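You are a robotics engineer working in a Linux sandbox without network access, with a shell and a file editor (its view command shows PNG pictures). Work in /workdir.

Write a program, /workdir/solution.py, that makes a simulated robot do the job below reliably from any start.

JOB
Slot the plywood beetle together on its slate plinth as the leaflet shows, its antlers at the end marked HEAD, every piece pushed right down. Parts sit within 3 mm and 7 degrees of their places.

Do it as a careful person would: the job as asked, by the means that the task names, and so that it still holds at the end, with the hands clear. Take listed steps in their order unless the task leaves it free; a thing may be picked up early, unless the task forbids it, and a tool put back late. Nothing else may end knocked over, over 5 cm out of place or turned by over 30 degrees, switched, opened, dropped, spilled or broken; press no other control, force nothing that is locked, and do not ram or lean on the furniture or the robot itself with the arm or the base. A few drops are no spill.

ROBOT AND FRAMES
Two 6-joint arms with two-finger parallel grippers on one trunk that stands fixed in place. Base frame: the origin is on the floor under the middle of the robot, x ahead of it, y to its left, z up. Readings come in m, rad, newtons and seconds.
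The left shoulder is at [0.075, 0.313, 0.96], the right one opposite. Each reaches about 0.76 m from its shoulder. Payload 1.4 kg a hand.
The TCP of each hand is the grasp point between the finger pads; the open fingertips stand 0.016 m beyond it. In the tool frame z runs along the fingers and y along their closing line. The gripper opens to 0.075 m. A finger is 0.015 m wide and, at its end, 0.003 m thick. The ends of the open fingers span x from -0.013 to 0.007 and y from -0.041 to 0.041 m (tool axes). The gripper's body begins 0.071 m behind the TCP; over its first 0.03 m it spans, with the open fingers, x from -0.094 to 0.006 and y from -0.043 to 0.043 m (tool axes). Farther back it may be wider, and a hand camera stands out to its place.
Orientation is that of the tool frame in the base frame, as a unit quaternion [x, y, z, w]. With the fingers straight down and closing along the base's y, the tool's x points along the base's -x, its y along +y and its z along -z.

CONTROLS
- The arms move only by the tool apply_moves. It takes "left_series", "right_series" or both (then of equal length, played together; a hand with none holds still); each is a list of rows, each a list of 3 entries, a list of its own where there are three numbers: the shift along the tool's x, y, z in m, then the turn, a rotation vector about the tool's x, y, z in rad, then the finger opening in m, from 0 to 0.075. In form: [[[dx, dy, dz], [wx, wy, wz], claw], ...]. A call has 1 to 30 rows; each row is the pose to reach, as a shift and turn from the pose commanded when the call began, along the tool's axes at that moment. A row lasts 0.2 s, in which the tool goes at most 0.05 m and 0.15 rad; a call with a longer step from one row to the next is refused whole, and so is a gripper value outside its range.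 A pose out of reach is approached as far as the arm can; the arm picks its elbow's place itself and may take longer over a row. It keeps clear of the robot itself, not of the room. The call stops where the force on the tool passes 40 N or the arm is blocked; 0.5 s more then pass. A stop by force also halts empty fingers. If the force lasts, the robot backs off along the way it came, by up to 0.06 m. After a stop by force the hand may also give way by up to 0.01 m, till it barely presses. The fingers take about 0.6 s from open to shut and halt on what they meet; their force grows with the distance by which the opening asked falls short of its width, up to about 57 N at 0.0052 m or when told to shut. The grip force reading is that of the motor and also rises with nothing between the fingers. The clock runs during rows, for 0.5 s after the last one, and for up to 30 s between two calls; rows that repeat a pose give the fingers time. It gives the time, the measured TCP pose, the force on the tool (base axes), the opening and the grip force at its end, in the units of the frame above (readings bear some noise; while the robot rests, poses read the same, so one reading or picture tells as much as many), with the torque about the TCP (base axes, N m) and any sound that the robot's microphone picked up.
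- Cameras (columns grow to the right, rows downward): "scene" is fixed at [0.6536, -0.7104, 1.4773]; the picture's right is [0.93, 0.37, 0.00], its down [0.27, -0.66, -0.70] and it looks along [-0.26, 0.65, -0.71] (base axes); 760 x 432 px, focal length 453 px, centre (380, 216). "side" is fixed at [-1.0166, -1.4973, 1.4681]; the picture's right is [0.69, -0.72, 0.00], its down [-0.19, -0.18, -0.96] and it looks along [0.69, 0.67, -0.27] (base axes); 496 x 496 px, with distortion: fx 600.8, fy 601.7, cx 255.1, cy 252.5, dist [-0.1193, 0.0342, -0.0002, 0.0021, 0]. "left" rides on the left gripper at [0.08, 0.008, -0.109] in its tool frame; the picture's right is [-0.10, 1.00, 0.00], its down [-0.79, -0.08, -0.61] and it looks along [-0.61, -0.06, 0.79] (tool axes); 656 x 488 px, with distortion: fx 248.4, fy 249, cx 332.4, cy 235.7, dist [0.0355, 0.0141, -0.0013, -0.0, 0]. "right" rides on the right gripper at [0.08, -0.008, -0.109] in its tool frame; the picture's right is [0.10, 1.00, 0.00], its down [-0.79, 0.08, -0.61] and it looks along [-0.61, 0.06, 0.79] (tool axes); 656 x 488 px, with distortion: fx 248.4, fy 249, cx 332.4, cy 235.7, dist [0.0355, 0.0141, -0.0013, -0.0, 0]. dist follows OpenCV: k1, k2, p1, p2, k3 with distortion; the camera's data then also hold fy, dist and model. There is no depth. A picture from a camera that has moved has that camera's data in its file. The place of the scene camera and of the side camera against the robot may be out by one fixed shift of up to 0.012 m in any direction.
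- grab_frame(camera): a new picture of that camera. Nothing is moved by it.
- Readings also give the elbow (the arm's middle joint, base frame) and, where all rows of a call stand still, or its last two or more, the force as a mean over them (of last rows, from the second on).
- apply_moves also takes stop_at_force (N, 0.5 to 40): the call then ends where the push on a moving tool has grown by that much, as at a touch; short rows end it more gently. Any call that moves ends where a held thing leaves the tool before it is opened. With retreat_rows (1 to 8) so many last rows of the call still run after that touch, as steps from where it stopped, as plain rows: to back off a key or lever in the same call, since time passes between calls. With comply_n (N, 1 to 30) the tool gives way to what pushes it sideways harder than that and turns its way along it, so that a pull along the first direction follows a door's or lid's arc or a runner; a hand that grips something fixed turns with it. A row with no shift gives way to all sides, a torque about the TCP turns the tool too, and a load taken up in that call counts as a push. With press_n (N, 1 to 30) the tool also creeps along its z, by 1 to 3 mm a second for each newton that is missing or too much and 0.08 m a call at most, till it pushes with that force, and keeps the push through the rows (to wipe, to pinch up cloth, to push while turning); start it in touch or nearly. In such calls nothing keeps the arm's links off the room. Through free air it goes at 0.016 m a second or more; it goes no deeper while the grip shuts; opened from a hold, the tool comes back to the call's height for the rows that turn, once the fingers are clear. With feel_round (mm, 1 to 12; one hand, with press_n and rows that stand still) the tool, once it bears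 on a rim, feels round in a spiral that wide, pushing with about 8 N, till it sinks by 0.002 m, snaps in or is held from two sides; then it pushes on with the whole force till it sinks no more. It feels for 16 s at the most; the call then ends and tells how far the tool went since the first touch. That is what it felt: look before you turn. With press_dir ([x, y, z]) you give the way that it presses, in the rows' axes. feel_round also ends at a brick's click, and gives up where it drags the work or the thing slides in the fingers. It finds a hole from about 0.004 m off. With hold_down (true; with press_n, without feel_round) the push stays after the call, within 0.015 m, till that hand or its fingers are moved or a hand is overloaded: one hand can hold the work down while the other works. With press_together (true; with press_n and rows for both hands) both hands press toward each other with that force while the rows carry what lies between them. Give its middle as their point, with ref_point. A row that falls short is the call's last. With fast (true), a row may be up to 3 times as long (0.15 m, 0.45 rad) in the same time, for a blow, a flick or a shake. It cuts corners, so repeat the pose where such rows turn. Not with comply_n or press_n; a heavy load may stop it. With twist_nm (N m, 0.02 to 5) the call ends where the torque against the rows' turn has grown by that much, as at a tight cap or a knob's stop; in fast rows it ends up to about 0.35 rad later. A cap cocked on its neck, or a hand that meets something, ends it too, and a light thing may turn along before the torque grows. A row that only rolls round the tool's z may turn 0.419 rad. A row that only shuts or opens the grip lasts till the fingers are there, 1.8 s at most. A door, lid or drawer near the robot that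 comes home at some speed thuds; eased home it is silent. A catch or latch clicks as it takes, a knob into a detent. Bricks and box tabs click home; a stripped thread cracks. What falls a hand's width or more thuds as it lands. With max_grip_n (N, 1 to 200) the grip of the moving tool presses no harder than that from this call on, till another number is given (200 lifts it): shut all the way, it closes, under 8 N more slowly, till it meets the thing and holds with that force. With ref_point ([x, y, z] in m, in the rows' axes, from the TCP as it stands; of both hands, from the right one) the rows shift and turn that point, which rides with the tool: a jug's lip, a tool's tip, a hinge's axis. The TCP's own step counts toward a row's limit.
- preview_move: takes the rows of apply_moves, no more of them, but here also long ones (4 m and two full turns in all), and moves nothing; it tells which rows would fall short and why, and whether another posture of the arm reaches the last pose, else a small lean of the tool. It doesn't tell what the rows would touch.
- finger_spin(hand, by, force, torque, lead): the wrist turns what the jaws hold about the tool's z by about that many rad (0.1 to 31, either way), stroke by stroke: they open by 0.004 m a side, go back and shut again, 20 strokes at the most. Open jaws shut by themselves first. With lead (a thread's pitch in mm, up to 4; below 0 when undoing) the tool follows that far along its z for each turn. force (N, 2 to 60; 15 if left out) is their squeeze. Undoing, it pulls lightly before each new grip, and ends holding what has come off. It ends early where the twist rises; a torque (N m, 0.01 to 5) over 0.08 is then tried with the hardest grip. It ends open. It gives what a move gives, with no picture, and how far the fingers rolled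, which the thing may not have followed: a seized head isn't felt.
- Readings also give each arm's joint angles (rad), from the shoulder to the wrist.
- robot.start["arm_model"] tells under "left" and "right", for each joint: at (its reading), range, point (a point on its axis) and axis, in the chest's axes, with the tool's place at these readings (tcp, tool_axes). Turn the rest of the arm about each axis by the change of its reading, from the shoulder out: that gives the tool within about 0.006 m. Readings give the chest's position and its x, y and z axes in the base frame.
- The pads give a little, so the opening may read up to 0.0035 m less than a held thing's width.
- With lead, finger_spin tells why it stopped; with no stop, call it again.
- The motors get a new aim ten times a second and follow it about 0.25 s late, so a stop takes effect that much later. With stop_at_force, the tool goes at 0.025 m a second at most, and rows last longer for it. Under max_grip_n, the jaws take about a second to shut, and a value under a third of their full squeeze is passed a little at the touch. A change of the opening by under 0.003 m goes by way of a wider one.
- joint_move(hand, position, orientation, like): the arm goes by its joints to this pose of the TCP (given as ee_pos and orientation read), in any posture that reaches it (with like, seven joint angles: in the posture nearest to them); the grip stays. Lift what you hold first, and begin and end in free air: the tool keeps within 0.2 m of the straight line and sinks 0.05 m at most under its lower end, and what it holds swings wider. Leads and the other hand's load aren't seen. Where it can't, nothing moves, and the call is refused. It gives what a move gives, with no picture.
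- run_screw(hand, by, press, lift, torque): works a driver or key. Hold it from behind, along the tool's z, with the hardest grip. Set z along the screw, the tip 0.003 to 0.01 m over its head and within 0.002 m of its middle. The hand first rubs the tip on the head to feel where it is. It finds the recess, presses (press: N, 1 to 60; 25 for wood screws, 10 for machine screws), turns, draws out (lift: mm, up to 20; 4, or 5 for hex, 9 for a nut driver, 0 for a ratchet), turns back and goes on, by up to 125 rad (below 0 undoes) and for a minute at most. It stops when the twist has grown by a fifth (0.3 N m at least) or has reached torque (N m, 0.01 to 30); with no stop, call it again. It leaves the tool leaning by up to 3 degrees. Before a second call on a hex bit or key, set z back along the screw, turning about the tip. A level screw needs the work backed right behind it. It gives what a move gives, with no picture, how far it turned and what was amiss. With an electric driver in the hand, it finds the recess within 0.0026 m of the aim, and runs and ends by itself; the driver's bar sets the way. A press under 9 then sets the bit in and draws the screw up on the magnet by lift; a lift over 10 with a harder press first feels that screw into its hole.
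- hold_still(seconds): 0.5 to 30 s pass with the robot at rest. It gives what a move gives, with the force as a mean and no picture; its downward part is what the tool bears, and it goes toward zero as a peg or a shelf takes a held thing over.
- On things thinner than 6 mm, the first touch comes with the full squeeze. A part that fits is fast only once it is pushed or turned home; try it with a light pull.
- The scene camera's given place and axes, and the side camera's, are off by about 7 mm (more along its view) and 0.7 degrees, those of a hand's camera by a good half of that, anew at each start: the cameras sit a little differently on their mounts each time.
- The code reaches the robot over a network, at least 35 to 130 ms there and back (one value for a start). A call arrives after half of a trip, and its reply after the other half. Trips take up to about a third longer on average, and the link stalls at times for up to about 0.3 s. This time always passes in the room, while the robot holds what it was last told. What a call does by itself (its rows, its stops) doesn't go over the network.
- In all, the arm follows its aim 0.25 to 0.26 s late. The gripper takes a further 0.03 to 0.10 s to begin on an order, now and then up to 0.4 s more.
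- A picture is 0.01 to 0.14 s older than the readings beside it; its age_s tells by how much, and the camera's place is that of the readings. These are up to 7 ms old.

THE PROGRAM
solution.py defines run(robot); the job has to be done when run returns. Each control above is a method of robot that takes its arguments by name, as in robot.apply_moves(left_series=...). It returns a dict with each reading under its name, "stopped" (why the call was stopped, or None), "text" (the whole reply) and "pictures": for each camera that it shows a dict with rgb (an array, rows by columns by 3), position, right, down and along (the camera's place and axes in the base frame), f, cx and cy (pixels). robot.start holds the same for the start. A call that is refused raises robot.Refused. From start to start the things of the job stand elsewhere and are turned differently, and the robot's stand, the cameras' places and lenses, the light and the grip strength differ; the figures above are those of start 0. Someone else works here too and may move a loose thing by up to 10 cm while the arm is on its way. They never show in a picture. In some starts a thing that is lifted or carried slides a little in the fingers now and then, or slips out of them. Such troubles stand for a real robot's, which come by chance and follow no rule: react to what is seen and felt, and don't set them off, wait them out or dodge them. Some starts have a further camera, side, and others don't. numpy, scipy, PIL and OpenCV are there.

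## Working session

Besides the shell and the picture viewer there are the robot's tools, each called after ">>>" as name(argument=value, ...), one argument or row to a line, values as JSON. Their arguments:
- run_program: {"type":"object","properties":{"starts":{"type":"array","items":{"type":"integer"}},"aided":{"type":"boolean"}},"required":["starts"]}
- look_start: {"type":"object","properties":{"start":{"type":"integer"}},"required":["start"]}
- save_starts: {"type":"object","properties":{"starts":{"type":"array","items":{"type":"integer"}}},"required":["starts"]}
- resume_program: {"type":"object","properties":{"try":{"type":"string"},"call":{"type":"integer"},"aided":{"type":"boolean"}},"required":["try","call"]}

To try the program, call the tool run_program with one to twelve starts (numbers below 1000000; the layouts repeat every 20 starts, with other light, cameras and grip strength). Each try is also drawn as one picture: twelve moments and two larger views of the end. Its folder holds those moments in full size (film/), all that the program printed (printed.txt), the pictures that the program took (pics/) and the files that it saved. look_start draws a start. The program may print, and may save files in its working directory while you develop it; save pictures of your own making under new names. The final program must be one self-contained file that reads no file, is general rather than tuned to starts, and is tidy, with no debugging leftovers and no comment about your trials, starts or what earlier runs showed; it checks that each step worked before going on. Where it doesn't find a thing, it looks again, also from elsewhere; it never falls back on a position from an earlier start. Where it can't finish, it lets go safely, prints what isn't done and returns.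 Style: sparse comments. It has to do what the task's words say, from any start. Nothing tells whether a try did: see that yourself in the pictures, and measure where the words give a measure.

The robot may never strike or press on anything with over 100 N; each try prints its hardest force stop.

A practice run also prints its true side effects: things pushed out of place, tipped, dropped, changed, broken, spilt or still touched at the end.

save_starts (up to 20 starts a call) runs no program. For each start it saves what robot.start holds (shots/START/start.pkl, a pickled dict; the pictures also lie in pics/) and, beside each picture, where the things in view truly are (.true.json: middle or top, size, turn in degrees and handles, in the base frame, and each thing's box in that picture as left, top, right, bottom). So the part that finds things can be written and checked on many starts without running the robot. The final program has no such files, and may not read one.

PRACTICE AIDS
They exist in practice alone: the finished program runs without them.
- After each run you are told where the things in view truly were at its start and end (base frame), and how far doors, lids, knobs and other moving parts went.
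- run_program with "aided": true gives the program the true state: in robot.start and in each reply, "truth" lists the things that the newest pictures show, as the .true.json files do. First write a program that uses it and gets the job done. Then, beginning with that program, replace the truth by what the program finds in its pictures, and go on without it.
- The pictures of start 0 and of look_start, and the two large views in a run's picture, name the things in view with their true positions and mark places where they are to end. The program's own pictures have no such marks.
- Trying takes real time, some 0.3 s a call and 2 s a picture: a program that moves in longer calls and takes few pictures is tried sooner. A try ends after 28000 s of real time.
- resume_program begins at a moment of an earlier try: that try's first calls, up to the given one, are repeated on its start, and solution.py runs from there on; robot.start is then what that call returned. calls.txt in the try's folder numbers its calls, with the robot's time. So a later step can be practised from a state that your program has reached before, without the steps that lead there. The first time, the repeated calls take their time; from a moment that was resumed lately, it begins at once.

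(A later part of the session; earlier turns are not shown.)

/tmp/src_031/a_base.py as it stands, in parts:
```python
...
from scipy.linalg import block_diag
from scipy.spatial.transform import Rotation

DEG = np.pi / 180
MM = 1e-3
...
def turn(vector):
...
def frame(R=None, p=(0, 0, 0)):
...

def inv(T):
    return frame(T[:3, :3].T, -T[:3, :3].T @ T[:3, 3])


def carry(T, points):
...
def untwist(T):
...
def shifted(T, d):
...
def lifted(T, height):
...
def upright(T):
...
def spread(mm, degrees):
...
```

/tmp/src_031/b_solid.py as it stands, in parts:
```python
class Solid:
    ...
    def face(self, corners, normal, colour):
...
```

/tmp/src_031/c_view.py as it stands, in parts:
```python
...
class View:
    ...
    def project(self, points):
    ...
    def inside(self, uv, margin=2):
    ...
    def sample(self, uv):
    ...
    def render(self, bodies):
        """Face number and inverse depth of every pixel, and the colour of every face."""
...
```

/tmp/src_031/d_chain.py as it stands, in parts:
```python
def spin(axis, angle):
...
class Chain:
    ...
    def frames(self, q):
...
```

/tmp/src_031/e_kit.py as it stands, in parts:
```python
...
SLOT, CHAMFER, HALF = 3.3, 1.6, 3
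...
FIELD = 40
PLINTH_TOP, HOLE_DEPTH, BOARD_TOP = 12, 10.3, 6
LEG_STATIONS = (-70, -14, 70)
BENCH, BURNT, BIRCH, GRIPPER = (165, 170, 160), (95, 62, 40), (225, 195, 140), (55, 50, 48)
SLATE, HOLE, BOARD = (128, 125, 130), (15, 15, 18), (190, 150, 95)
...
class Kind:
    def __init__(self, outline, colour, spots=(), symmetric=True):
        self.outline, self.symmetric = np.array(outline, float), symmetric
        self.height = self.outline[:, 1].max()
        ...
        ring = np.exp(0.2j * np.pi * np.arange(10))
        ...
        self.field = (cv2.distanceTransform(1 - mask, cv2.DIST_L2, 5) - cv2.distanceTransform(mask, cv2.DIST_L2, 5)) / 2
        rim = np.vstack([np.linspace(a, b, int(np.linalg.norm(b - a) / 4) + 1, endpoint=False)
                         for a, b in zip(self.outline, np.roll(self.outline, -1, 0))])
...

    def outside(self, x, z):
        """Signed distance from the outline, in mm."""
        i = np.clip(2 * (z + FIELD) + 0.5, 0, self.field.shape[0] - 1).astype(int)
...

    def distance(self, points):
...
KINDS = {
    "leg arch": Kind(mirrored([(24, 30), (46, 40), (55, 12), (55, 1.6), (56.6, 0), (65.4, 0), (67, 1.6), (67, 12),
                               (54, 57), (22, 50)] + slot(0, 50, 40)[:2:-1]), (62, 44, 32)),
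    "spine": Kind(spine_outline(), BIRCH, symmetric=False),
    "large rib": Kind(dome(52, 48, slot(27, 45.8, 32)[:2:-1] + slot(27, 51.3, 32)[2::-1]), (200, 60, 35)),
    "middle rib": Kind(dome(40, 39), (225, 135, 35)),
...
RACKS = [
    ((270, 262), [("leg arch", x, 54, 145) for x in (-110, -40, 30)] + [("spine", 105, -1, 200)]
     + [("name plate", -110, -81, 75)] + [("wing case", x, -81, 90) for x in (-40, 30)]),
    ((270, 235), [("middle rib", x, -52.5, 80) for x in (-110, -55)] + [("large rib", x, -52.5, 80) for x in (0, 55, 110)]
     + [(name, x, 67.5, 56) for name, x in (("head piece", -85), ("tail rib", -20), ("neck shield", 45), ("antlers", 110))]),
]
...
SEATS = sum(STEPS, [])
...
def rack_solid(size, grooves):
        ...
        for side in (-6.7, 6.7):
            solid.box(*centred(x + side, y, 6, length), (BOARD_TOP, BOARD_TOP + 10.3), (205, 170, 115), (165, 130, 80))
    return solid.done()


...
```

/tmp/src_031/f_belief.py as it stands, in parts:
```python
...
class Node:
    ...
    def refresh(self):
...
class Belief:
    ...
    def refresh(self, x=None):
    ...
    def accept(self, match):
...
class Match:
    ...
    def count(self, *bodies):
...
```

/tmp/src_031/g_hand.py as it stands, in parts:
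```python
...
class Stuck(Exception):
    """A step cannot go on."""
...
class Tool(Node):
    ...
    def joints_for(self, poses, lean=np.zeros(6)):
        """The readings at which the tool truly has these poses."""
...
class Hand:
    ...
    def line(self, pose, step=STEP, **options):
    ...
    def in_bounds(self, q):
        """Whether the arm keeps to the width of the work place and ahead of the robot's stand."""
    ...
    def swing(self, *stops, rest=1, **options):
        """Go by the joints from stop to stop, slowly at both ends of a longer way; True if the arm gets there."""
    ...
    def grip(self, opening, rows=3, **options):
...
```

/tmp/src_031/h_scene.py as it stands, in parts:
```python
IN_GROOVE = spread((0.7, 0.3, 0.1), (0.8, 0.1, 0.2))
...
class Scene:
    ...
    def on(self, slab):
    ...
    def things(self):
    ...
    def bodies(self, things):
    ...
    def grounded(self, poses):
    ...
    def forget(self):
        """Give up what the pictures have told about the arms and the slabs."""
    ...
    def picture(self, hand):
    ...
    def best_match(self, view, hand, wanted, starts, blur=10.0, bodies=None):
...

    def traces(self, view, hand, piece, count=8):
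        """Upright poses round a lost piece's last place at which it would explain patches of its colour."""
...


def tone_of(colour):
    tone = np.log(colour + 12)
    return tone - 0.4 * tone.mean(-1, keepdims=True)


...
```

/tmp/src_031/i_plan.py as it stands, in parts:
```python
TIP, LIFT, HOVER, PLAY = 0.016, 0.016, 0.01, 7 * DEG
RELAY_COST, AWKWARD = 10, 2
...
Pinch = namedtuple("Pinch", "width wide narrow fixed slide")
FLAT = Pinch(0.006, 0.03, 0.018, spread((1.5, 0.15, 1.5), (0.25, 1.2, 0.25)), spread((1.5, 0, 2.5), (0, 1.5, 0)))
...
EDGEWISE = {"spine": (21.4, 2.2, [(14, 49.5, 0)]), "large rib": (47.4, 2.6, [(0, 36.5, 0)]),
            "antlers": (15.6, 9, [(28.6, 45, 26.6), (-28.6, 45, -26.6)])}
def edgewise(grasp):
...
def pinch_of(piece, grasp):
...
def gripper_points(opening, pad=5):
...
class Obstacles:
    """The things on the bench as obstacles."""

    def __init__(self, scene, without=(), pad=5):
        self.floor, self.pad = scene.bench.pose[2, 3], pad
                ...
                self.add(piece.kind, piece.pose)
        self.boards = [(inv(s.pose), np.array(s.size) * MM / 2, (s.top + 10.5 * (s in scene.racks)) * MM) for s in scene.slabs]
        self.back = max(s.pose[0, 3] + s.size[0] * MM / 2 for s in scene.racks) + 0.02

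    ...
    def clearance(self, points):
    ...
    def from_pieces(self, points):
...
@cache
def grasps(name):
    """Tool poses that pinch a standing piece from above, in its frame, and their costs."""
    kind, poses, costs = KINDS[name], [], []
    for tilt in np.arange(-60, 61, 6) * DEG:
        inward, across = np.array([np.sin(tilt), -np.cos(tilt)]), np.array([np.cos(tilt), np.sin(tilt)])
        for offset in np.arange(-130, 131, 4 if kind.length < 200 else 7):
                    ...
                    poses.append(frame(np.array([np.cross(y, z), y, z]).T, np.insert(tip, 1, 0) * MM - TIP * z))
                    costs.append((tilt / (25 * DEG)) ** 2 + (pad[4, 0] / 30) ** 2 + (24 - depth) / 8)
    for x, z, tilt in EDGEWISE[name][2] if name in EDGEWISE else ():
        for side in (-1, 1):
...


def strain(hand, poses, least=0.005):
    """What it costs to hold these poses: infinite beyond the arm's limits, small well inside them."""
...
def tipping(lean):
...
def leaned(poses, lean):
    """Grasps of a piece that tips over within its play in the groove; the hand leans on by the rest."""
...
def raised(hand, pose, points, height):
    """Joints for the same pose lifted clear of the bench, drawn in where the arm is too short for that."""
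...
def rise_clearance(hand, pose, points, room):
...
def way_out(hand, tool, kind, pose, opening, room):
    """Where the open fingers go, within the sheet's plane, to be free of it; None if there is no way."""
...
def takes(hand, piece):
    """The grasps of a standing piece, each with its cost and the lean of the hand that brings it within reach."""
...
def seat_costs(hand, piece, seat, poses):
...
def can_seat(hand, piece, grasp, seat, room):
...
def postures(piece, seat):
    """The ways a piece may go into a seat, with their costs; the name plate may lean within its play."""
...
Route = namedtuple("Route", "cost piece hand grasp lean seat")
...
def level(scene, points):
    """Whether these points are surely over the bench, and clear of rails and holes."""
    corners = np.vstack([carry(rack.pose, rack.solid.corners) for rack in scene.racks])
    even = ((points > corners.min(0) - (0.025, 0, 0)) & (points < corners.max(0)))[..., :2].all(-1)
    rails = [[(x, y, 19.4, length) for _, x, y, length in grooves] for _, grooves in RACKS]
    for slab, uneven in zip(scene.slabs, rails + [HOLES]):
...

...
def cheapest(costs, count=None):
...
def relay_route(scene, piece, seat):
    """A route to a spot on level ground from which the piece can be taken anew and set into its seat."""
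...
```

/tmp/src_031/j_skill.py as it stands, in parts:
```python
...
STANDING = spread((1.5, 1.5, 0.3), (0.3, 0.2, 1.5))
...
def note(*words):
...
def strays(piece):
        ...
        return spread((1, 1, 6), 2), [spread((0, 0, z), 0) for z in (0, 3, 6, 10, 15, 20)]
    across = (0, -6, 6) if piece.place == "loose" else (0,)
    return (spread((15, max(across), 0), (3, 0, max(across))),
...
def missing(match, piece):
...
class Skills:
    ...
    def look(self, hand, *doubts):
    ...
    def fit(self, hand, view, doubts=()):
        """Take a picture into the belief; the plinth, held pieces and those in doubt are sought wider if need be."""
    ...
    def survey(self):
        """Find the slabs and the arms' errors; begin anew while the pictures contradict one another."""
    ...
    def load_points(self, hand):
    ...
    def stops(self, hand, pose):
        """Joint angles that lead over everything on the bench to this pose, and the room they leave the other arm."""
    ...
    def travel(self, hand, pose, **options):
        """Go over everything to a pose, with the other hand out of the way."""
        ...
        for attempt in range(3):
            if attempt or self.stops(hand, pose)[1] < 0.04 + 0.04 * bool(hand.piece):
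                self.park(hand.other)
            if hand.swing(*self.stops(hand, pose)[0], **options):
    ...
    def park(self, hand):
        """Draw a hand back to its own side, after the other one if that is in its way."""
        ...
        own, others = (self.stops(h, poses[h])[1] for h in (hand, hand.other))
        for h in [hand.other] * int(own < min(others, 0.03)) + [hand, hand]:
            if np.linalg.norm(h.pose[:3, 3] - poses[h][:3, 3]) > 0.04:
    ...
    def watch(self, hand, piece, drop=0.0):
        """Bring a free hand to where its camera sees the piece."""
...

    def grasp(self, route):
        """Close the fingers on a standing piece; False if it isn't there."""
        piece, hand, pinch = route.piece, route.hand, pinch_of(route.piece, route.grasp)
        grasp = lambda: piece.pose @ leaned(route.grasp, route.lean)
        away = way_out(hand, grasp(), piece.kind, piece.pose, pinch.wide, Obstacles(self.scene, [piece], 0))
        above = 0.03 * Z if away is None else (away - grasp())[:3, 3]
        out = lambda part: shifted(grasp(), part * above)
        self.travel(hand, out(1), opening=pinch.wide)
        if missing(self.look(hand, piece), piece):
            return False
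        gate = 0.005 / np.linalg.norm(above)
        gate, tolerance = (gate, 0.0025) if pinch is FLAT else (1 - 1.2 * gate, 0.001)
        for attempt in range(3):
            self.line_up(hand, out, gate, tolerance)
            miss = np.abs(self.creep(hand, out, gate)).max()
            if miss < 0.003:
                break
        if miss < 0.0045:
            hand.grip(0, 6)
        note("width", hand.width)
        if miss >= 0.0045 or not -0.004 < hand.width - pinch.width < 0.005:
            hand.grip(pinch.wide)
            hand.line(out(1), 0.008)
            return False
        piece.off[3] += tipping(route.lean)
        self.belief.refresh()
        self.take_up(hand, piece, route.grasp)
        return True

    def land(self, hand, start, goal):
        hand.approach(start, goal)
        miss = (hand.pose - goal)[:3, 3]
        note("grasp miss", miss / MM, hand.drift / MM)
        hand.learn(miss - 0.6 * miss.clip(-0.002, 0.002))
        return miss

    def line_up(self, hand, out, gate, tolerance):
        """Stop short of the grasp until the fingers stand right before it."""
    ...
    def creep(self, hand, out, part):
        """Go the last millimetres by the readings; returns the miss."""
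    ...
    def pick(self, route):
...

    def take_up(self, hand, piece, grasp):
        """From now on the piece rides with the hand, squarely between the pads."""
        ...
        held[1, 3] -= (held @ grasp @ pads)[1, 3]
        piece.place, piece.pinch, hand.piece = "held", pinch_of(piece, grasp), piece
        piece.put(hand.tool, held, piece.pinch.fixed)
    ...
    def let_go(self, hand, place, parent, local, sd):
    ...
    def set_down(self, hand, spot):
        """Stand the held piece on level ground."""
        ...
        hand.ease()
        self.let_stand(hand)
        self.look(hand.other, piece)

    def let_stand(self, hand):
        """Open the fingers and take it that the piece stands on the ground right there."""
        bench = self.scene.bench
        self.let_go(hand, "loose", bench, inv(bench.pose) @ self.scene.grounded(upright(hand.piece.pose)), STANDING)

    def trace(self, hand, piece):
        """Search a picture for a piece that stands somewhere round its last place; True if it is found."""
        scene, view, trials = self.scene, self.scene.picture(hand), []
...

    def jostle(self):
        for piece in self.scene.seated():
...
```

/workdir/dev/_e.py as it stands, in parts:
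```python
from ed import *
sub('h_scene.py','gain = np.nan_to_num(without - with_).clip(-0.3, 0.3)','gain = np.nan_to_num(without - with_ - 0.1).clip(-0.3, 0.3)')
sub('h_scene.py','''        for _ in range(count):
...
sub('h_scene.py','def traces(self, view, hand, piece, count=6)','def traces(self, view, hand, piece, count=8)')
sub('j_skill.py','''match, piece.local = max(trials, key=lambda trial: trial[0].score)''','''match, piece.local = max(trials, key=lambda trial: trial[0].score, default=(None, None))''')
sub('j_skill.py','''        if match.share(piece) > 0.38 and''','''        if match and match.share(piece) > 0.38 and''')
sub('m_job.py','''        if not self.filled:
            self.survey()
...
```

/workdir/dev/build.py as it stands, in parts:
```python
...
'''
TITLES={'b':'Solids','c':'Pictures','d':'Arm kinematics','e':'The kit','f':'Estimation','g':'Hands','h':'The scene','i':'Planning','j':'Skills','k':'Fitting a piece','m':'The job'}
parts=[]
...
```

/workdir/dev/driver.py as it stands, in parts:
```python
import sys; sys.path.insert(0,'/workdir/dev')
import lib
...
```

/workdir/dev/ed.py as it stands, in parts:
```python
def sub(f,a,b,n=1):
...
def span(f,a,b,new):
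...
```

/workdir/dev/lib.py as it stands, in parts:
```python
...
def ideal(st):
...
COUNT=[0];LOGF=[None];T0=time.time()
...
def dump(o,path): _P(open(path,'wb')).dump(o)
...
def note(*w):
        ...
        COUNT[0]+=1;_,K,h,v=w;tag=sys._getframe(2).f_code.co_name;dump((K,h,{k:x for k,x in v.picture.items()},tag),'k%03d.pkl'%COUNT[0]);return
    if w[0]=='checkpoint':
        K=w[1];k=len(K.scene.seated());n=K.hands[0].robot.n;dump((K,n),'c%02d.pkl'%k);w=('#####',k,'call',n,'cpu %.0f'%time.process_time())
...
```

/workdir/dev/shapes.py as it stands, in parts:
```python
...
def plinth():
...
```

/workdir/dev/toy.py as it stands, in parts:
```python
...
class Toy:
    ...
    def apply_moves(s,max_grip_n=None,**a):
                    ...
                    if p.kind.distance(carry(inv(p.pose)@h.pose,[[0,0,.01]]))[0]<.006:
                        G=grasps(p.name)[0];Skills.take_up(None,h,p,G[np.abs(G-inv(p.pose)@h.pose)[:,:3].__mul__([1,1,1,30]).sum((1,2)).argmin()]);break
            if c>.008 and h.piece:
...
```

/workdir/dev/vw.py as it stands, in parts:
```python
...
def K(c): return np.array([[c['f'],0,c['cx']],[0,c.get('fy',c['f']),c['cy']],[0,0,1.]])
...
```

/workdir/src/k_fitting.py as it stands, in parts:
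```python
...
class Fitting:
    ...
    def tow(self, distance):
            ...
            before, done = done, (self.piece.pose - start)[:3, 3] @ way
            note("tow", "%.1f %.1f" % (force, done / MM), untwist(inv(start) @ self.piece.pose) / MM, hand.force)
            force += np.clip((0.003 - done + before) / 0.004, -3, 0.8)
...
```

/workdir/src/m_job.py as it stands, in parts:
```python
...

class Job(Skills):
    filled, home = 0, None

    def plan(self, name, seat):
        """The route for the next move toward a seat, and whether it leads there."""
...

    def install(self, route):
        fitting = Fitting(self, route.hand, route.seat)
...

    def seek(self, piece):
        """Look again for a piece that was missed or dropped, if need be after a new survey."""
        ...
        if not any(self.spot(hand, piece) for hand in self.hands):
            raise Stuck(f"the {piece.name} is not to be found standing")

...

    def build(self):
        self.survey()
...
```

```bash
cd /workdir; cat > /tmp/e2.py <<'EOF'
import sys; sys.path.insert(0,'/workdir/dev')
from ed import sub,span
sub('a_base.py','from scipy.spatial.transform import Rotation','from scipy.spatial import cKDTree\nfrom scipy.spatial.transform import Rotation')
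sub('a_base.py','''def inv(T):''','''def frames(turns, places):
    T = np.tile(np.eye(4), (len(turns), 1, 1))
    T[:, :3, :3], T[:, :3, 3] = turns.as_matrix(), places
    return T


def inv(T):''')
# ---- kit
span('e_kit.py','        rim = np.vstack([np.linspace','\n    def outside','''        sides = np.roll(self.outline, -1, 0) - self.outline
        sizes = np.linalg.norm(sides, axis=1)
        counts = (sizes // 4 + 1).astype(int)
        self.edge = np.vstack([a + np.outer(np.arange(n) / n, d) for a, d, n in zip(self.outline, sides, counts)])
        self.rim = np.vstack([np.insert(self.edge, 1, y, 1) for y in (-HALF, HALF)]) * MM
        chords = np.roll(self.edge, -1, 0) - np.roll(self.edge, 1, 0)
        self.shares = np.linalg.norm(chords, axis=1) / 2
        self.normals = chords[:, ::-1] * (0.5, -0.5) / self.shares[:, None]
        self.normals *= np.sign((self.normals * self.edge).sum(1) @ self.shares)
        self.pitch = np.sqrt((self.field < 0).sum() / 4 / 70)
        grid = np.mgrid[-130:130:self.pitch, self.pitch / 2:70:self.pitch].reshape(2, -1).T
        self.face = grid[self.outside(*grid.T) < 0]
        self.middle = np.insert(self.face.mean(0), 1, 0) * MM
''')
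# ---- scene
sub('h_scene.py','''        return [b for slab in self.slabs if slab.found for b in self.on(slab)] + \\
               [p for p in self.pieces if p.place in ("held", "loose")]''','''        return [b for slab in self.slabs if slab.found for b in self.on(slab)] + \\
               [p for p in self.pieces if p.place in ("held", "loose", "fallen")]''')
span('h_scene.py','    def traces(self','\ndef tone_of','''    def extent(self):
        """Two corners of the part of the bench that the racks span."""
        corners = np.vstack([carry(rack.pose, rack.solid.corners) for rack in self.racks])
        return corners.min(0), corners.max(0)

''')
# ---- plan
sub('i_plan.py','''    def __init__(self, scene, without=(), pad=5):''','''    def __init__(self, scene, without=(), pad=5, rails=False):''')
sub('i_plan.py','''        self.boards = [(inv(s.pose), np.array(s.size) * MM / 2, (s.top + 10.5 * (s in scene.racks)) * MM) for s in scene.slabs]
''','''        self.boards = [(inv(s.pose), np.array(s.size) * MM / 2, (s.top + RAIL * (s in scene.racks and not rails)) * MM)
                       for s in scene.slabs]
        for rack, (_, grooves) in zip(scene.racks, RACKS) if rails else ():
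            self.boards += [(frame(p=(-x * MM, -y * MM, 0)) @ inv(rack.pose), np.array([RAILS, length]) * MM / 2,
                             (BOARD_TOP + RAIL) * MM) for _, x, y, length in grooves]
''')
sub('e_kit.py','PLINTH_TOP, HOLE_DEPTH, BOARD_TOP = 12, 10.3, 6\n','PLINTH_TOP, HOLE_DEPTH, BOARD_TOP = 12, 10.3, 6\nRAIL, RAILS = 10.3, 19.4  # their height, and the width of a pair\n')
sub('e_kit.py','(BOARD_TOP, BOARD_TOP + 10.3)','(BOARD_TOP, BOARD_TOP + RAIL)')
sub('i_plan.py','''    corners = np.vstack([carry(rack.pose, rack.solid.corners) for rack in scene.racks])
    even = ((points > corners.min(0) - (0.025, 0, 0)) & (points < corners.max(0)))[..., :2].all(-1)
    rails = [[(x, y, 19.4, length)''','''    lo, hi = scene.extent()
    even = ((points > lo - (0.025, 0, 0)) & (points < hi))[..., :2].all(-1)
    rails = [[(x, y, RAILS, length)''')
sub('i_plan.py','''def grasps(name):
    """Tool poses that pinch a standing piece from above, in its frame, and their costs."""
    kind, poses, costs = KINDS[name], [], []
    for tilt in np.arange(-60, 61, 6) * DEG:
''','''def grasps(name, all_round=False):
    """Tool poses that pinch a standing piece from above, or any piece from all round, in its frame, and their costs."""
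    kind, poses, costs = KINDS[name], [], []
    for tilt in (np.arange(-180, 180, 12) if all_round else np.arange(-60, 61, 6)) * DEG:
''')
sub('i_plan.py','costs.append((tilt / (25 * DEG)) ** 2 + (pad[4, 0] / 30) ** 2 + (24 - depth) / 8)','costs.append((tilt / (25 * DEG)) ** 2 * (not all_round) + (pad[4, 0] / 30) ** 2 + (24 - depth) / 8)')
sub('i_plan.py','if name in EDGEWISE else ():','if name in EDGEWISE and not all_round else ():')
# ---- skills
span('j_skill.py','    def grasp(self, route):','    def land(self','''    def grasp(self, route):
        """Close the fingers on a standing piece; False if it isn't there."""
        piece, hand, pinch = route.piece, route.hand, pinch_of(route.piece, route.grasp)
        grasp = lambda: piece.pose @ leaned(route.grasp, route.lean)
        away = way_out(hand, grasp(), piece.kind, piece.pose, pinch.wide, Obstacles(self.scene, [piece], 0))
        above = 0.03 * Z if away is None else (away - grasp())[:3, 3]
        self.travel(hand, shifted(grasp(), above), opening=pinch.wide)
        if not self.close_on(hand, piece, pinch, grasp, above):
            return False
        piece.off[3] += tipping(route.lean)
        self.belief.refresh()
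        self.take_up(hand, piece, route.grasp, pinch)
        return True

    def close_on(self, hand, piece, pinch, grasp, above):
        """Go in from above a grasp and shut the fingers; if they do not hold the piece, they go back."""
        out = lambda part: shifted(grasp(), part * above)
        if missing(self.look(hand, piece), piece):
            return False
        gate, narrow = 0.005 / np.linalg.norm(above), pinch.wide - pinch.width < 0.01
        gate, tolerance = (1 - 1.2 * gate, 0.001) if narrow else (gate if pinch is FLAT else 2.4 * gate, 0.0025)
        for attempt in range(3):
            self.line_up(hand, out, gate, tolerance)
            miss = np.abs(self.creep(hand, out, gate)).max()
            if miss < 0.003:
                break
        if miss < 0.0045:
            hand.grip(0, 6)
        note("width", hand.width, pinch.width)
        if miss < 0.0045 and abs(hand.width - pinch.width) < 0.004 + 0.05 * pinch.width:
            return True
        hand.grip(pinch.wide)
        hand.line(out(1), 0.008)
        return False

''')
sub('j_skill.py','def take_up(self, hand, piece, grasp):','def take_up(self, hand, piece, grasp, pinch):')
sub('j_skill.py','"held", pinch_of(piece, grasp), piece','"held", pinch, piece')
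sub('dev/toy.py','.argmin()]);break','.argmin()],FLAT);break')
span('j_skill.py','    def trace(self, hand, piece):','    def jostle','')
sub('j_skill.py','''    across = (0, -6, 6) if''','''    if piece.place == "fallen":
        return spread(6, 8), [spread((x, 0, z), 0) for x in (0, -7, 7) for z in (0, -7, 7)]
    across = (0, -6, 6) if''')
sub('j_skill.py','''            if attempt or self.stops(hand, pose)[1] < 0.04 + 0.04 * bool(hand.piece):
                self.park(hand.other)''','''            if attempt or self.stops(hand, pose)[1] < 0.04 + 0.04 * bool(hand.piece):
                self.park(hand.other)''')
EOF
python /tmp/e2.py
cat > src/l_rescue.py <<'EOF'
FOUND = spread(3, 6)
STAND_OFF = 0.03
Hold = namedtuple("Hold", "hand grasp pinch exit")


class Evidence:
    """How much better each pixel of a picture fits a lost piece's faces or burnt edges than what is known to be there."""

    def __init__(self, scene, hand, view, kind):
        self.view, self.kind, view.pose = view, kind, hand.camera.pose
        ids, self.near, colours, _ = view.render(scene.bodies(scene.things()))
        pixels = np.indices((view.w, view.h)).T
        self.rays = np.dstack([(pixels - view.c) / view.f, np.ones(ids.shape)]) @ view.pose[:3, :3].T
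        ground = view.pose[:3, 3] + self.rays / self.near.clip(0.1)[..., None]
        lo, hi = scene.extent()
        valid = view.inside(pixels) & ((ground > lo - 0.04) & (ground < hi + (0.02, 0.04, 0.12))).all(-1) & (ids > 0)
        tone, known = tone_of(255 * view.sample(pixels) ** (1 / GAMMA)), tone_of(colours[ids])
        tone -= np.median((tone - known)[valid], 0) if valid.any() else 0
        without, *with_ = (np.linalg.norm(tone - c, axis=-1) for c in
                           (known, tone_of(0.9 * kind.solid.colour[0]), tone_of(0.8 * np.array(BURNT))))
        self.gain = np.where(valid, (without - np.array(with_) - 0.05).clip(-0.3, 0.3), 0)
        self.gain[:, [0, -1]] = self.gain[:, :, [0, -1]] = 0

    def places(self, count, heights, rng):
        """Points behind the pixels that speak for the piece."""
        weight = cv2.GaussianBlur(self.gain.max(0), (0, 0), 3).clip(0).ravel() ** 2 + 1e-9
        rays = self.rays.reshape(-1, 3)[rng.choice(len(weight), count, p=weight / weight.sum())]
        eye = self.view.pose[:3, 3]
        return eye + rays * ((heights - eye[2]) / rays[:, 2].clip(None, -0.05))[:, None]

    def score(self, poses):
        """The gain over the piece's visible surface, in mm squared, for poses about its middle."""
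        kind, view, T = self.kind, self.view, inv(self.view.pose) @ poses
        axes, toward = T[:, :3, :3], -T[:, :3, 3] / np.linalg.norm(T[:, :3, 3], axis=1, keepdims=True)
        eye, total = np.einsum("nij,ni->nj", axes, toward), 0
        step = len(kind.edge) // 70 + 1
        areas = np.abs(eye[:, 1:2]) * kind.pitch ** 2, \
            (eye[:, ::2] @ kind.normals[::step].T).clip(0) * 2 * HALF * step * kind.shares[::step]
        for gain, points, area in zip(self.gain, (kind.face, kind.edge[::step]), areas):
            local = (points * MM - kind.middle[::2]) @ np.swapaxes(axes[:, :, ::2], 1, 2) + T[:, None, :3, 3]
            uv = view.project(local.clip((-9, -9, NEAR))).round().clip(0, (view.w - 1, view.h - 1)).astype(int)
            u, v = uv[..., 0], uv[..., 1]
            total += (gain[v, u] * area * (self.near[v, u] * (local[..., 2] - 0.002) < 1)).sum(1)
        return total


def traces(scene, views, piece, count=8):
    """The poses, however it may lie, in which a lost piece best explains the pictures of both hands."""
    rng, kind, n = scene.belief.rng, piece.kind, 6000
    proofs = [Evidence(scene, hand, view, kind) for hand, view in views.items()]
    floor, points = scene.bench.pose[2, 3], kind.rim[::len(kind.rim) // 40 + 1] - kind.middle

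    def score(poses):
        sunk = scene.ground(poses[:, :3, 3]) - poses[:, 2, 3] - (poses[:, 2, :3] @ points.T).min(1)
        poses[:, 2, 3] += sunk.clip(0)
        return sum(proof.score(poses) for proof in proofs)

    places = np.vstack([proof.places(n, floor + rng.exponential(0.02, n), rng) for proof in proofs])
    tilts = rng.choice([0, 0, 15, 30, 50, 70, 90, 90], 2 * n) + 180 * rng.integers(2, size=2 * n)
    angles = np.c_[rng.uniform(0, 360, 2 * n), 90 + tilts, rng.uniform(0, 360, 2 * n)]
    poses = frames(Rotation.from_euler("ZXY", angles, degrees=True), places)
    poses[:, :3, 3] -= np.einsum("nij,nj->ni", poses[:, :3, :3], points[rng.integers(len(points), size=2 * n)] * rng.random((2 * n, 1)))
    values = score(poses)
    for size, kept in zip(np.geomspace(1, 0.15, 10), np.geomspace(400, 60, 10).astype(int)):
        poses = np.repeat(poses[np.argsort(-values)[:kept]], 24, 0)
        steps = rng.normal(size=(len(poses), 6)) * size * spread(8, min(1400 / kind.length, 25)) * (rng.random((len(poses), 6)) < 0.6)
        steps[::24] = 0
        poses = poses @ frames(Rotation.from_rotvec(steps[:, 3:]), steps[:, :3])
        values = score(poses)
        best = values.reshape(kept, 24).argmax(1) + 24 * np.arange(kept)
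        poses, values = poses[best], values[best]
    found = []
    while len(found) < count and values.max() > 0:
        pose = poses[values.argmax()]
        found.append((values.max(), pose @ frame(p=-kind.middle)))
        alike = np.abs((poses[:, :3, 1] * pose[:3, 1]).sum(1)) + (poses[:, :3, 2] * pose[:3, 2]).sum(1) > 1.9
        values[alike & (np.linalg.norm((poses - pose)[:, :3, 3], axis=1) < 0.012)] = -np.inf
    return found


@cache
def rim_grasps(name):
    """Tool poses that pinch a lying piece by two opposite edges, in its frame, with their costs and widths."""
    kind, found = KINDS[name], {}
    across = kind.edge - kind.edge[:, None]
    widths = np.linalg.norm(across, axis=2) + 1e-6
    across /= widths[..., None]
    slant = np.arccos(np.minimum(-(across * kind.normals[:, None]).sum(2), (across * kind.normals).sum(2)).clip(-1, 1))
    for i, j in sorted(np.argwhere((widths > 9) & (widths < 63) & (slant < 16 * DEG)), key=lambda pair: -slant[tuple(pair)]):
        middle, y = np.insert((kind.edge[i] + kind.edge[j]) / 2, 1, 0) * MM, np.insert(across[i, j], 1, 0)
        cost = (slant[i, j] / (10 * DEG)) ** 2 + (np.linalg.norm(middle - kind.middle) / 0.025) ** 2
        found[(*(middle / 0.004).round(), *(y * 6).round())] = middle, y, cost, widths[i, j] * MM
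    rows = [(frame(np.array([np.cross(y, z), y, z]).T, middle + depth * z) @ spin(1, lean * DEG) @ frame(p=-TIP * Z),
             cost + (lean / 15) ** 2 + (0.008 - depth) * 250, width)
            for middle, y, cost, width in found.values() for z in (Y, -Y) for lean in (0, -20, 20) for depth in (0.004, 0.008)]
    return [np.array(column) for column in zip(*rows)]


def rim_pinch(width):
    return Pinch(width, width + 0.012, width + 0.008, spread((2, 1.5, 2), (4, 6, 4)), spread(2, 2))


def exit_from(room, points):
    """A shift from which these points can rise straight up; sideways where something overhangs them."""
    ways = [0.03 * Z] + [turn(Z * k * np.pi / 4) @ (reach, 0, 0.01) for reach in (0.025, 0.05) for k in range(8)]
    for way in ways:
        path = [way * k for k in (0.25, 0.5, 0.75)] + [way + z * Z for z in np.arange(0, 0.13, 0.008)]
        if all(room.from_pieces(points + step) > 0.001 for step in path):
            return way
    return None


def holds(scene, piece):
    """Ways to take hold of a piece however it lies, the best first."""
    room, kind = Obstacles(scene, [piece], 0, rails=True), piece.kind
    (flat, base), (poses, costs, widths) = grasps(piece.name, True), rim_grasps(piece.name)
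    poses, costs = np.vstack([poses, flat]), np.r_[costs, base]
    tools = piece.pose @ poses
    slant = np.arccos(-tools[:, 2, 2].clip(-1, 1))
    costs = np.where(slant < 55 * DEG, costs + (slant / (25 * DEG)) ** 2, np.inf)
    costs = np.concatenate([costs + np.maximum(strain(h, tools), strain(h, lifted(tools, 0.03))) for h in scene.hands])
    for k in cheapest(costs, 3000):
        hand, i = scene.hands[k // len(poses)], k % len(poses)
        pinch = rim_pinch(widths[i]) if i < len(widths) else FLAT
        wide, shut = gripper_points(round(pinch.wide, 3), 0), gripper_points(round(pinch.width, 3), 0)
        if kind.distance(carry(poses[i], wide)).min() < 0.0025 or kind.distance(carry(poses[i], shut)).min() < -0.002:
            continue
        if all(room.clearance(carry(tools[i], wide - back * Z)) > 0.002 for back in (0.0045, 0.015, STAND_OFF)):
            way = exit_from(room, np.vstack([carry(tools[i], shut), carry(piece.pose, kind.rim) + 0.003 * Z]))
            if way is not None and rise_clearance(hand, tools[i] @ frame(p=-STAND_OFF * Z), wide, room) > 0.002:
                yield Hold(hand, poses[i], pinch, way)


def spaced(piece, grasp, pinch):
    """For each grasp of a piece, how far its fingers stay from a gripper that holds it already."""
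    giver = cKDTree(carry(grasp, np.vstack([gripper_points(round(w, 3), 0) for w in (pinch.width, pinch.wide)])))
    taker = np.vstack([gripper_points(w, 0)[::3] for w in (FLAT.width, FLAT.narrow, FLAT.wide)])
    return lambda pose: giver.query(carry(pose, taker), distance_upper_bound=0.015)[0].min().clip(0, 0.015)


def take_overs(scene, giver, piece, grasp, pinch, seat):
    """Routes on which the other hand goes on with a piece once it has taken it over, the best first."""
    hand, room, gap = giver.other, Obstacles(scene, [piece], 0), spaced(piece, grasp, pinch)
    poses, base = grasps(piece.name)
    floor = frame(p=(0.3, 0, room.floor))
    base = np.where(edgewise(poses), np.inf, base)
    options = [(RELAY_COST + base, None)] + [(extra + base + seat_costs(hand, piece, scene.plinth.pose @ way, poses), way)
                                             for extra, way in postures(piece, seat)]
    clear = cache(lambda i: gap(poses[i]))
    routes = []
    for costs, way in options:
        for i in cheapest(costs, 600):
            cost = costs[i] + ((0.015 - clear(i)) / 0.003) ** 2
            if clear(i) < 0.006 or routes and cost > min(route.cost for route in routes) + 2:
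                continue
            if (carry(poses[i], gripper_points(FLAT.narrow))[:, 2].min() > 0.008 if way is None
                    else can_seat(hand, piece, poses[i], scene.plinth.pose @ way, room)):
                routes.append(Route(cost, piece, hand, poses[i], 0, way))
    return sorted(routes, key=lambda route: route.cost)


def meeting(scene, route, held):
    """A pose in the air at which one hand can offer a piece and the other one take it; None if there is none."""
    taker, giver, piece, n = route.hand, route.hand.other, route.piece, 12000
    rng, room = np.random.default_rng(2), Obstacles(scene, [piece])
    poses = frames(Rotation.from_quat(rng.normal(size=(n, 4))), rng.uniform((0.3, -0.1, 0.92), (0.45, 0.1, 1.0), (n, 3)))
    poses = poses @ frame(p=-piece.kind.middle)
    tools = [(hand, poses @ grasp @ frame(p=-back * Z)) for hand, grasp in ((giver, held), (taker, route.grasp))
             for back in (0, 3 * STAND_OFF)]
    costs = sum(strain(hand, T) - 3 * T[:, :3, 2] @ (0.3, -0.7 * hand.outward, -0.6) for hand, T in tools)
    for k in cheapest(costs, 100):
        qs = [hand.tool.joints_for(T[k]) for hand, T in tools]
        points = np.vstack([carry(T[k], gripper_points(WIDE)) for _, T in tools] + [carry(poses[k], piece.kind.rim)])
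        if (all(hand.in_bounds(q) for (hand, _), q in zip(tools, qs)) and giver.gap(qs[0], taker, qs[3]) > 0
                and points[:, 2].min() > room.top + 0.02 and room.clearance(points) > 0.02):
            return poses[k]
    return None


def passing(scene, giver, piece, grasp, pinch, seat):
    """The best route for the other hand, and where the piece is handed to it; None if it cannot be."""
    for route in take_overs(scene, giver, piece, grasp, pinch, seat)[:6]:
        pose = meeting(scene, route, grasp)
        if pose is not None:
            return route, pose
    return None


class Rescue(Skills):
    """What it takes to get back a piece that is not where it was, or has fallen."""

    def seek(self, piece):
        """Look for a piece at its place, then all over the bench, if need be after a new survey."""
        last = carry(piece.pose, piece.kind.middle)
        for hand in self.hands if piece.place != "lost" else ():
            self.park(hand.other)
            self.watch(hand, piece)
            if self.look(hand, piece).share(piece) > 0.4:
                return
        spots = [slab.pose[:3, 3] + (0, y, 0) for slab in self.scene.slabs for y in (-0.07, 0.07)]
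        for again in (False, True):
            if again:
                for hand in self.hands:
                    self.park(hand)
                self.scene.forget()
                self.survey()
            for spot in [last] + sorted(spots, key=lambda spot: np.linalg.norm(spot - last)):
                self.lose(piece, self.scene.grounded(frame(turn(X * np.pi / 2), spot)))
                if self.close_in(piece):
                    return
        raise Stuck(f"the {piece.name} is not to be found")

    def lose(self, piece, pose):
        piece.place = "lost"
        piece.put(self.scene.bench, inv(self.scene.bench.pose) @ pose, FOUND)

    def close_in(self, piece):
        """Turn both cameras on a spot, and then on what they show there; True once that is surely the piece."""
        for _ in range(3):
            before = carry(piece.pose, piece.kind.middle)
            near, far = sorted(self.hands, key=lambda hand: -hand.outward * before[1])
            self.park(far)
            for hand in (near, far):
                self.watch(hand, piece)
            share = self.trace(piece)
            moved = np.linalg.norm(carry(piece.pose, piece.kind.middle) - before)
            if share > 0.4 and moved < 0.03:
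                piece.place = "loose" if piece.pose[2, 2] > np.cos(8 * DEG) else "fallen"
                return True
            if share < 0.25 or moved < 0.01:
                break
        return False

    def trace(self, piece):
        """Put a lost piece where it best fits the pictures of both hands; returns the share of its edges seen there."""
        scene, belief, trials = self.scene, self.belief, []
        views = {hand: scene.picture(hand) for hand in self.hands}
        note("before trace", self, piece, views)
        for hand, view in views.items():
            self.fit(hand, view)
        kept, last = (belief.x.copy(), belief.P.copy()), piece.pose
        for value, pose in traces(scene, views, piece):
            for _ in range(2):
                belief.x, belief.P = kept[0].copy(), kept[1].copy()
                self.lose(piece, pose)
                matches = []
                for hand, view in views.items():
                    matches.append(scene.best_match(view, hand, [piece], [None], 5.0))
                    belief.accept(matches[-1])
                pose = piece.pose
            share = sum(m.share(piece) * m.count(piece) for m in matches) / max(sum(m.count(piece) for m in matches), 60)
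            trials.append((sum(m.score for m in matches), share, pose, value))
        note("trace", *["%.0f %.2f %.0f %s %.0f|" % (t[0], t[1], t[3], carry(t[2], piece.kind.middle) / MM, np.arccos(abs(t[2][2, 1])) / DEG) for t in trials])
        _, share, pose, _ = max(trials, key=lambda trial: trial[0], default=(0, 0, last, 0))
        belief.x, belief.P = kept
        self.lose(piece, pose)
        return share

    def retrieve(self, piece, seat):
        """Pick up a fallen piece and hand it to the other hand; returns the route on which that one holds it, if it does."""
        scene = self.scene
        hold = next((hold for hold in islice(holds(scene, piece), 40) if passing(scene, *hold[:1], piece, *hold[1:3], seat)), None)
        if hold is None:
            raise Stuck(f"the {piece.name} lies where it cannot be picked up")
        hand, grasp = hold.hand, lambda: piece.pose @ hold.grasp
        note("hold", hand.side, hold.pinch.width / MM, untwist(hold.grasp) / MM, hold.exit / MM)
        above = -STAND_OFF * grasp()[:3, 2]
        self.travel(hand, shifted(grasp(), above), opening=hold.pinch.wide)
        if not self.close_on(hand, piece, hold.pinch, grasp, above):
            return None
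        self.take_up(hand, piece, hold.grasp, hold.pinch)
        taken = hand.pose
        hand.line(shifted(taken, hold.exit), 0.005)
        route = self.hand_over(hand, seat)
        if route is None:
            self.travel(hand, shifted(taken, hold.exit))
            hand.line(lifted(taken, 0.002), 0.005)
            hand.grip(hold.pinch.wide)
            self.drop(hand)
            hand.line(shifted(taken, above), 0.008)
        return route

    def drop(self, hand):
        piece, hand.piece = hand.piece, None
        self.lose(piece, piece.pose)

    def hand_over(self, giver, seat):
        piece, taker, pinch = giver.piece, giver.other, giver.piece.pinch
        self.park(taker)
        giver.swing(raised(giver, giver.pose, self.load_points(giver), Obstacles(self.scene).top + 0.02))
        if missing(self.look(giver), piece):
            return None
        held = inv(piece.pose) @ giver.pose
        route, pose = passing(self.scene, giver, piece, held, pinch, seat) or (None, None)
        if route is None:
            return None
        note("hand over", "%.1f" % route.cost, route.seat is not None, untwist(route.grasp) / MM, untwist(pose) / MM)
        self.travel(giver, pose @ held)
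        self.look(giver)
        grasp = lambda: piece.pose @ route.grasp
        above = -STAND_OFF * grasp()[:3, 2]
        taker.swing(*self.stops(taker, shifted(grasp(), 3 * above))[0], opening=FLAT.wide)
        self.look(taker)
        taker.line(shifted(grasp(), 1.2 * above), 0.01, rest=1)
        leaving = giver
        if self.close_on(taker, piece, FLAT, grasp, above):
            giver.piece = None
            self.take_up(taker, piece, route.grasp, FLAT)
            giver.grip(pinch.wide, 4)
        else:
            leaving, route = taker, None
        leaving.line(leaving.pose @ frame(p=-3 * STAND_OFF * Z), 0.008)
        self.park(leaving)
        return route
EOF
cat > /tmp/e3.py <<'EOF'
import sys; sys.path.insert(0,'/workdir/dev')
from ed import sub,span
sub('m_job.py','class Job(Skills):','class Job(Rescue):')
span('m_job.py','    def plan(self, name, seat):','    def install(self','''    def plan(self, pieces, seat):
        """The route for the next move toward a seat, and whether it leads there."""
        for planner in (direct_route, relay_route):
            routes = [route for route in (planner(self.scene, piece, seat) for piece in pieces) if route]
            if routes:
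                return min(routes, key=lambda route: route.cost), planner is direct_route
        return None, False

    def fill(self, name, seat):
        """Bring a piece into a seat, in as many moves as it takes."""
        for _ in range(10):
            pieces = [p for p in self.scene.pieces if p.name == name and p.place != "seated"]
            pieces = [p for p in pieces if p.place != "rack"] or pieces
            try:
                if pieces[0].place == "lost":
                    self.seek(pieces[0])
                if self.move(pieces, seat):
                    return
            except Slipped:
                note("!! slipped", name)
                for hand in self.hands:
                    if hand.piece:
                        hand.grip(FLAT.wide)
                        self.drop(hand)
        raise Stuck(f"the {name} does not go in")

    def move(self, pieces, seat):
        """Take up one of these pieces; True if it goes into the seat, else it is stood down to be taken anew."""
        route, direct = self.plan([p for p in pieces if p.place != "fallen"], seat)
        if route:
            note("=====", route.piece.name, route.hand.side, direct, "cost %.1f lean %.0f tilt %.0f" % (route.cost, route.lean / DEG, np.arcsin(route.grasp[0, 2]) / DEG), route.grasp[:3, 3] / MM, "EDGE %.0f" % (np.arcsin(route.grasp[1, 2]) / DEG) if edgewise(route.grasp) else "")
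        piece = route.piece if route else pieces[0]
        if route is None:
            route = self.retrieve(piece, seat)
            direct = route is not None and route.seat is not None
        elif not self.pick(route):
            route = None
        if route is None:
            self.seek(piece)
            return False
        if direct and self.install(route):
            return True
        if direct or route.seat is None:
            route = relay_route(self.scene, piece, seat)
        if route is None:
            raise Stuck(f"the {piece.name} does not go in")
        self.set_down(route.hand, route.seat)
        return False

''')
span('m_job.py','    def seek(self, piece):','    def build(self','')
span('j_skill.py','        self.let_stand(hand)\n','    def jostle','''        bench = self.scene.bench
        self.let_go(hand, "loose", bench, inv(bench.pose) @ self.scene.grounded(upright(piece.pose)), STANDING)
        self.look(hand.other, piece)

''')
sub('j_skill.py','''        for h in [hand.other] * int(own < min(others, 0.03)) + [hand, hand]:''','''        for h in [hand.other] * int(own < min(others, 0.03) and not hand.other.piece) + [hand, hand]:''')
sub('dev/lib.py',"    if w[0]=='checkpoint':","""    if w[0]=='before trace':
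        COUNT[0]+=1;_,K,p,vs=w;dump((K,p,{h:dict(v.picture) for h,v in vs.items()},getattr(getattr(K.hands[0].robot,'last',None),'get',lambda k:None)('truth')),'t%03d.pkl'%COUNT[0]);w=('TRACE',COUNT[0],p.name)
    if w[0]=='checkpoint':""")
sub('dev/build.py',"'m':'The job'","'l':'Getting a fallen piece back','m':'The job'")
EOF
python /tmp/e3.py; cd dev; cat > t1.py <<'EOF'
from lib import *
import lib
lib.LOGF[0]=sys.stdout
S=ideal(16)
for name in KINDS:
    t=time.time();P,c,w=rim_grasps(name);k=KINDS[name]
    p=[p for p in S.pieces if p.name==name][0];old=p.parent,p.local
    T=frame(turn(Z*0.7)@turn(X*np.pi/2),(0.40,0.05,0.743));p.put(S.bench,inv(S.bench.pose)@T,FOUND);p.place='fallen'
    seat=[s for n,s in SEATS if n==name][0]
    t1=time.time();H=list(islice(holds(S,p),3));t2=time.time()
    print(name,len(k.face),len(k.edge),len(P),'%.1f %.1f'%(t1-t,t2-t1),[(h.hand.side,round(h.pinch.width/MM),(h.grasp[::2,3]/MM).round(),h.grasp[::2,1].round(1)) for h in H])
    if H:
        r=passing(S,H[0].hand,p,H[0].grasp,H[0].pinch,seat)
        print('   ','%.1f'%(time.time()-t2),r and ('%.1f'%r[0].cost,r[0].seat is not None,r[0].grasp[::2,3]/MM,r[0].grasp[::2,2],'%.1f'%(spaced(p,H[0].grasp,H[0].pinch)(r[0].grasp)/MM),r[1][:3,3],(r[1]@H[0].grasp)[:3,2],(r[1]@r[0].grasp)[:3,2]))
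    p.put(*old,IN_GROOVE);p.place='rack'
EOF
python t1.py
```

```text
leg arch 75 127 2352 0.1 0.3 [('left', 20, array([-9., 40.]), array([-0., -1.])), ('left', 20, array([-9., 40.]), array([0., 1.])), ('left', 20, array([ 9., 40.]), array([ 0., -1.]))]
    1.2 ('3.1', True, array([40.09, 56.12]), array([-0.1 , -0.99]), '14.1', array([0.37, 0.01, 0.93]), array([ 0.32, -0.67, -0.66]), array([ 0.4 ,  0.73, -0.55]))
spine 73 279 7992 0.3 0.3 [('left', 62, array([ 9., 31.]), array([-0.,  1.])), ('left', 62, array([ 9., 31.]), array([ 0., -1.])), ('left', 63, array([13., 31.]), array([-0.,  1.]))]
    1.0 None
large rib 71 108 2136 0.1 0.4 [('left', 55, array([11., 27.]), array([-0.2, -1. ])), ('left', 55, array([11., 27.]), array([0.2, 1. ])), ('left', 54, array([12., 26.]), array([-0.3, -1. ]))]
    2.4 ('0.4', True, array([-14.86,  45.7 ]), array([ 0.1 , -0.99]), '15.0', array([0.4 , 0.07, 0.95]), array([ 0.01, -0.5 , -0.87]), array([ 0.53,  0.74, -0.42]))
middle rib 70 66 1224 0.0 0.3 [('left', 46, array([-8., 23.]), array([ 0.1, -1. ])), ('left', 45, array([-10.,  22.]), array([ 0.2, -1. ])), ('left', 46, array([ 8., 23.]), array([-0.1, -1. ]))]
    1.0 ('2.1', True, array([29.  , 30.64]), array([-0.21, -0.98]), '13.1', array([0.36, 0.  , 0.93]), array([ 0.32, -0.67, -0.66]), array([ 0.31,  0.74, -0.6 ]))
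neck shield 68 64 1176 0.0 0.3 [('left', 44, array([ 8., 22.]), array([-0.1, -1. ])), ('left', 44, array([ 8., 22.]), array([0.1, 1. ])), ('left', 44, array([-8., 22.]), array([ 0.1, -1. ]))]
    1.7 ('0.8', True, array([-19.71,  28.29]), array([ 0.31, -0.95]), '15.0', array([0.32, 0.05, 0.96]), array([-0.12, -0.92, -0.38]), array([ 0.19,  0.36, -0.91]))
tail rib 66 58 1440 0.0 0.2 [('left', 51, array([-0., 11.]), array([ 0.9, -0.3])), ('right', 51, array([-0., 11.]), array([ 0.9, -0.3])), ('right', 51, array([-0., 11.]), array([-0.9,  0.3]))]
    1.3 ('1.4', True, array([ 6.07, 38.58]), array([-0.1 , -0.99]), '14.2', array([0.36, 0.  , 0.93]), array([ 0.32, -0.67, -0.66]), array([ 0.4 ,  0.73, -0.55]))
antlers 71 105 1248 0.0 0.2 [('left', 36, array([-9., 18.]), array([-0., -1.])), ('left', 36, array([ 9., 18.]), array([-0.,  1.])), ('left', 36, array([-7., 18.]), array([-0.1, -1. ]))]
    0.3 ('14.0', False, array([28.38, 55.27]), array([ 0.1 , -0.99]), '9.8', array([0.32, 0.1 , 0.96]), array([ 0.27, -0.7 , -0.66]), array([ 0.26,  0.71, -0.65]))
head piece 68 58 1632 0.1 0.3 [('right', 47, array([-1., 14.]), array([-0.9, -0.4])), ('left', 47, array([-1., 14.]), array([0.9, 0.4])), ('left', 47, array([ 1., 14.]), array([ 0.9, -0.4]))]
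    0.5 ('7.3', True, array([-14.98,  34.05]), array([ 0.87, -0.5 ]), '15.0', array([0.33, 0.01, 0.92]), array([-0.33,  0.89, -0.33]), array([ 0.05, -0.33, -0.94]))
wing case 66 91 2232 0.1 0.3 [('left', 46, array([ 9., 23.]), array([0., 1.])), ('left', 46, array([ 9., 23.]), array([-0., -1.])), ('left', 46, array([-9., 23.]), array([ 0., -1.]))]
    1.2 ('4.4', True, array([-45.13,  17.89]), array([ 0.59, -0.81]), '14.1', array([ 0.4 , -0.03,  0.95]), array([ 0.33, -0.68, -0.65]), array([ 0.27,  0.73, -0.63]))
name plate 66 57 1464 0.0 0.3 [('left', 38, array([ 1., 19.]), array([ 0.1, -1. ])), ('left', 38, array([ 1., 19.]), array([-0.1,  1. ])), ('left', 38, array([ 3., 19.]), array([0.1, 1. ]))]
    0.7 ('5.2', True, array([-36.58,  31.66]), array([ 0.67, -0.74]), '13.9', array([ 0.4 , -0.03,  0.95]), array([ 0.33, -0.68, -0.65]), array([ 0.36,  0.73, -0.58]))
```

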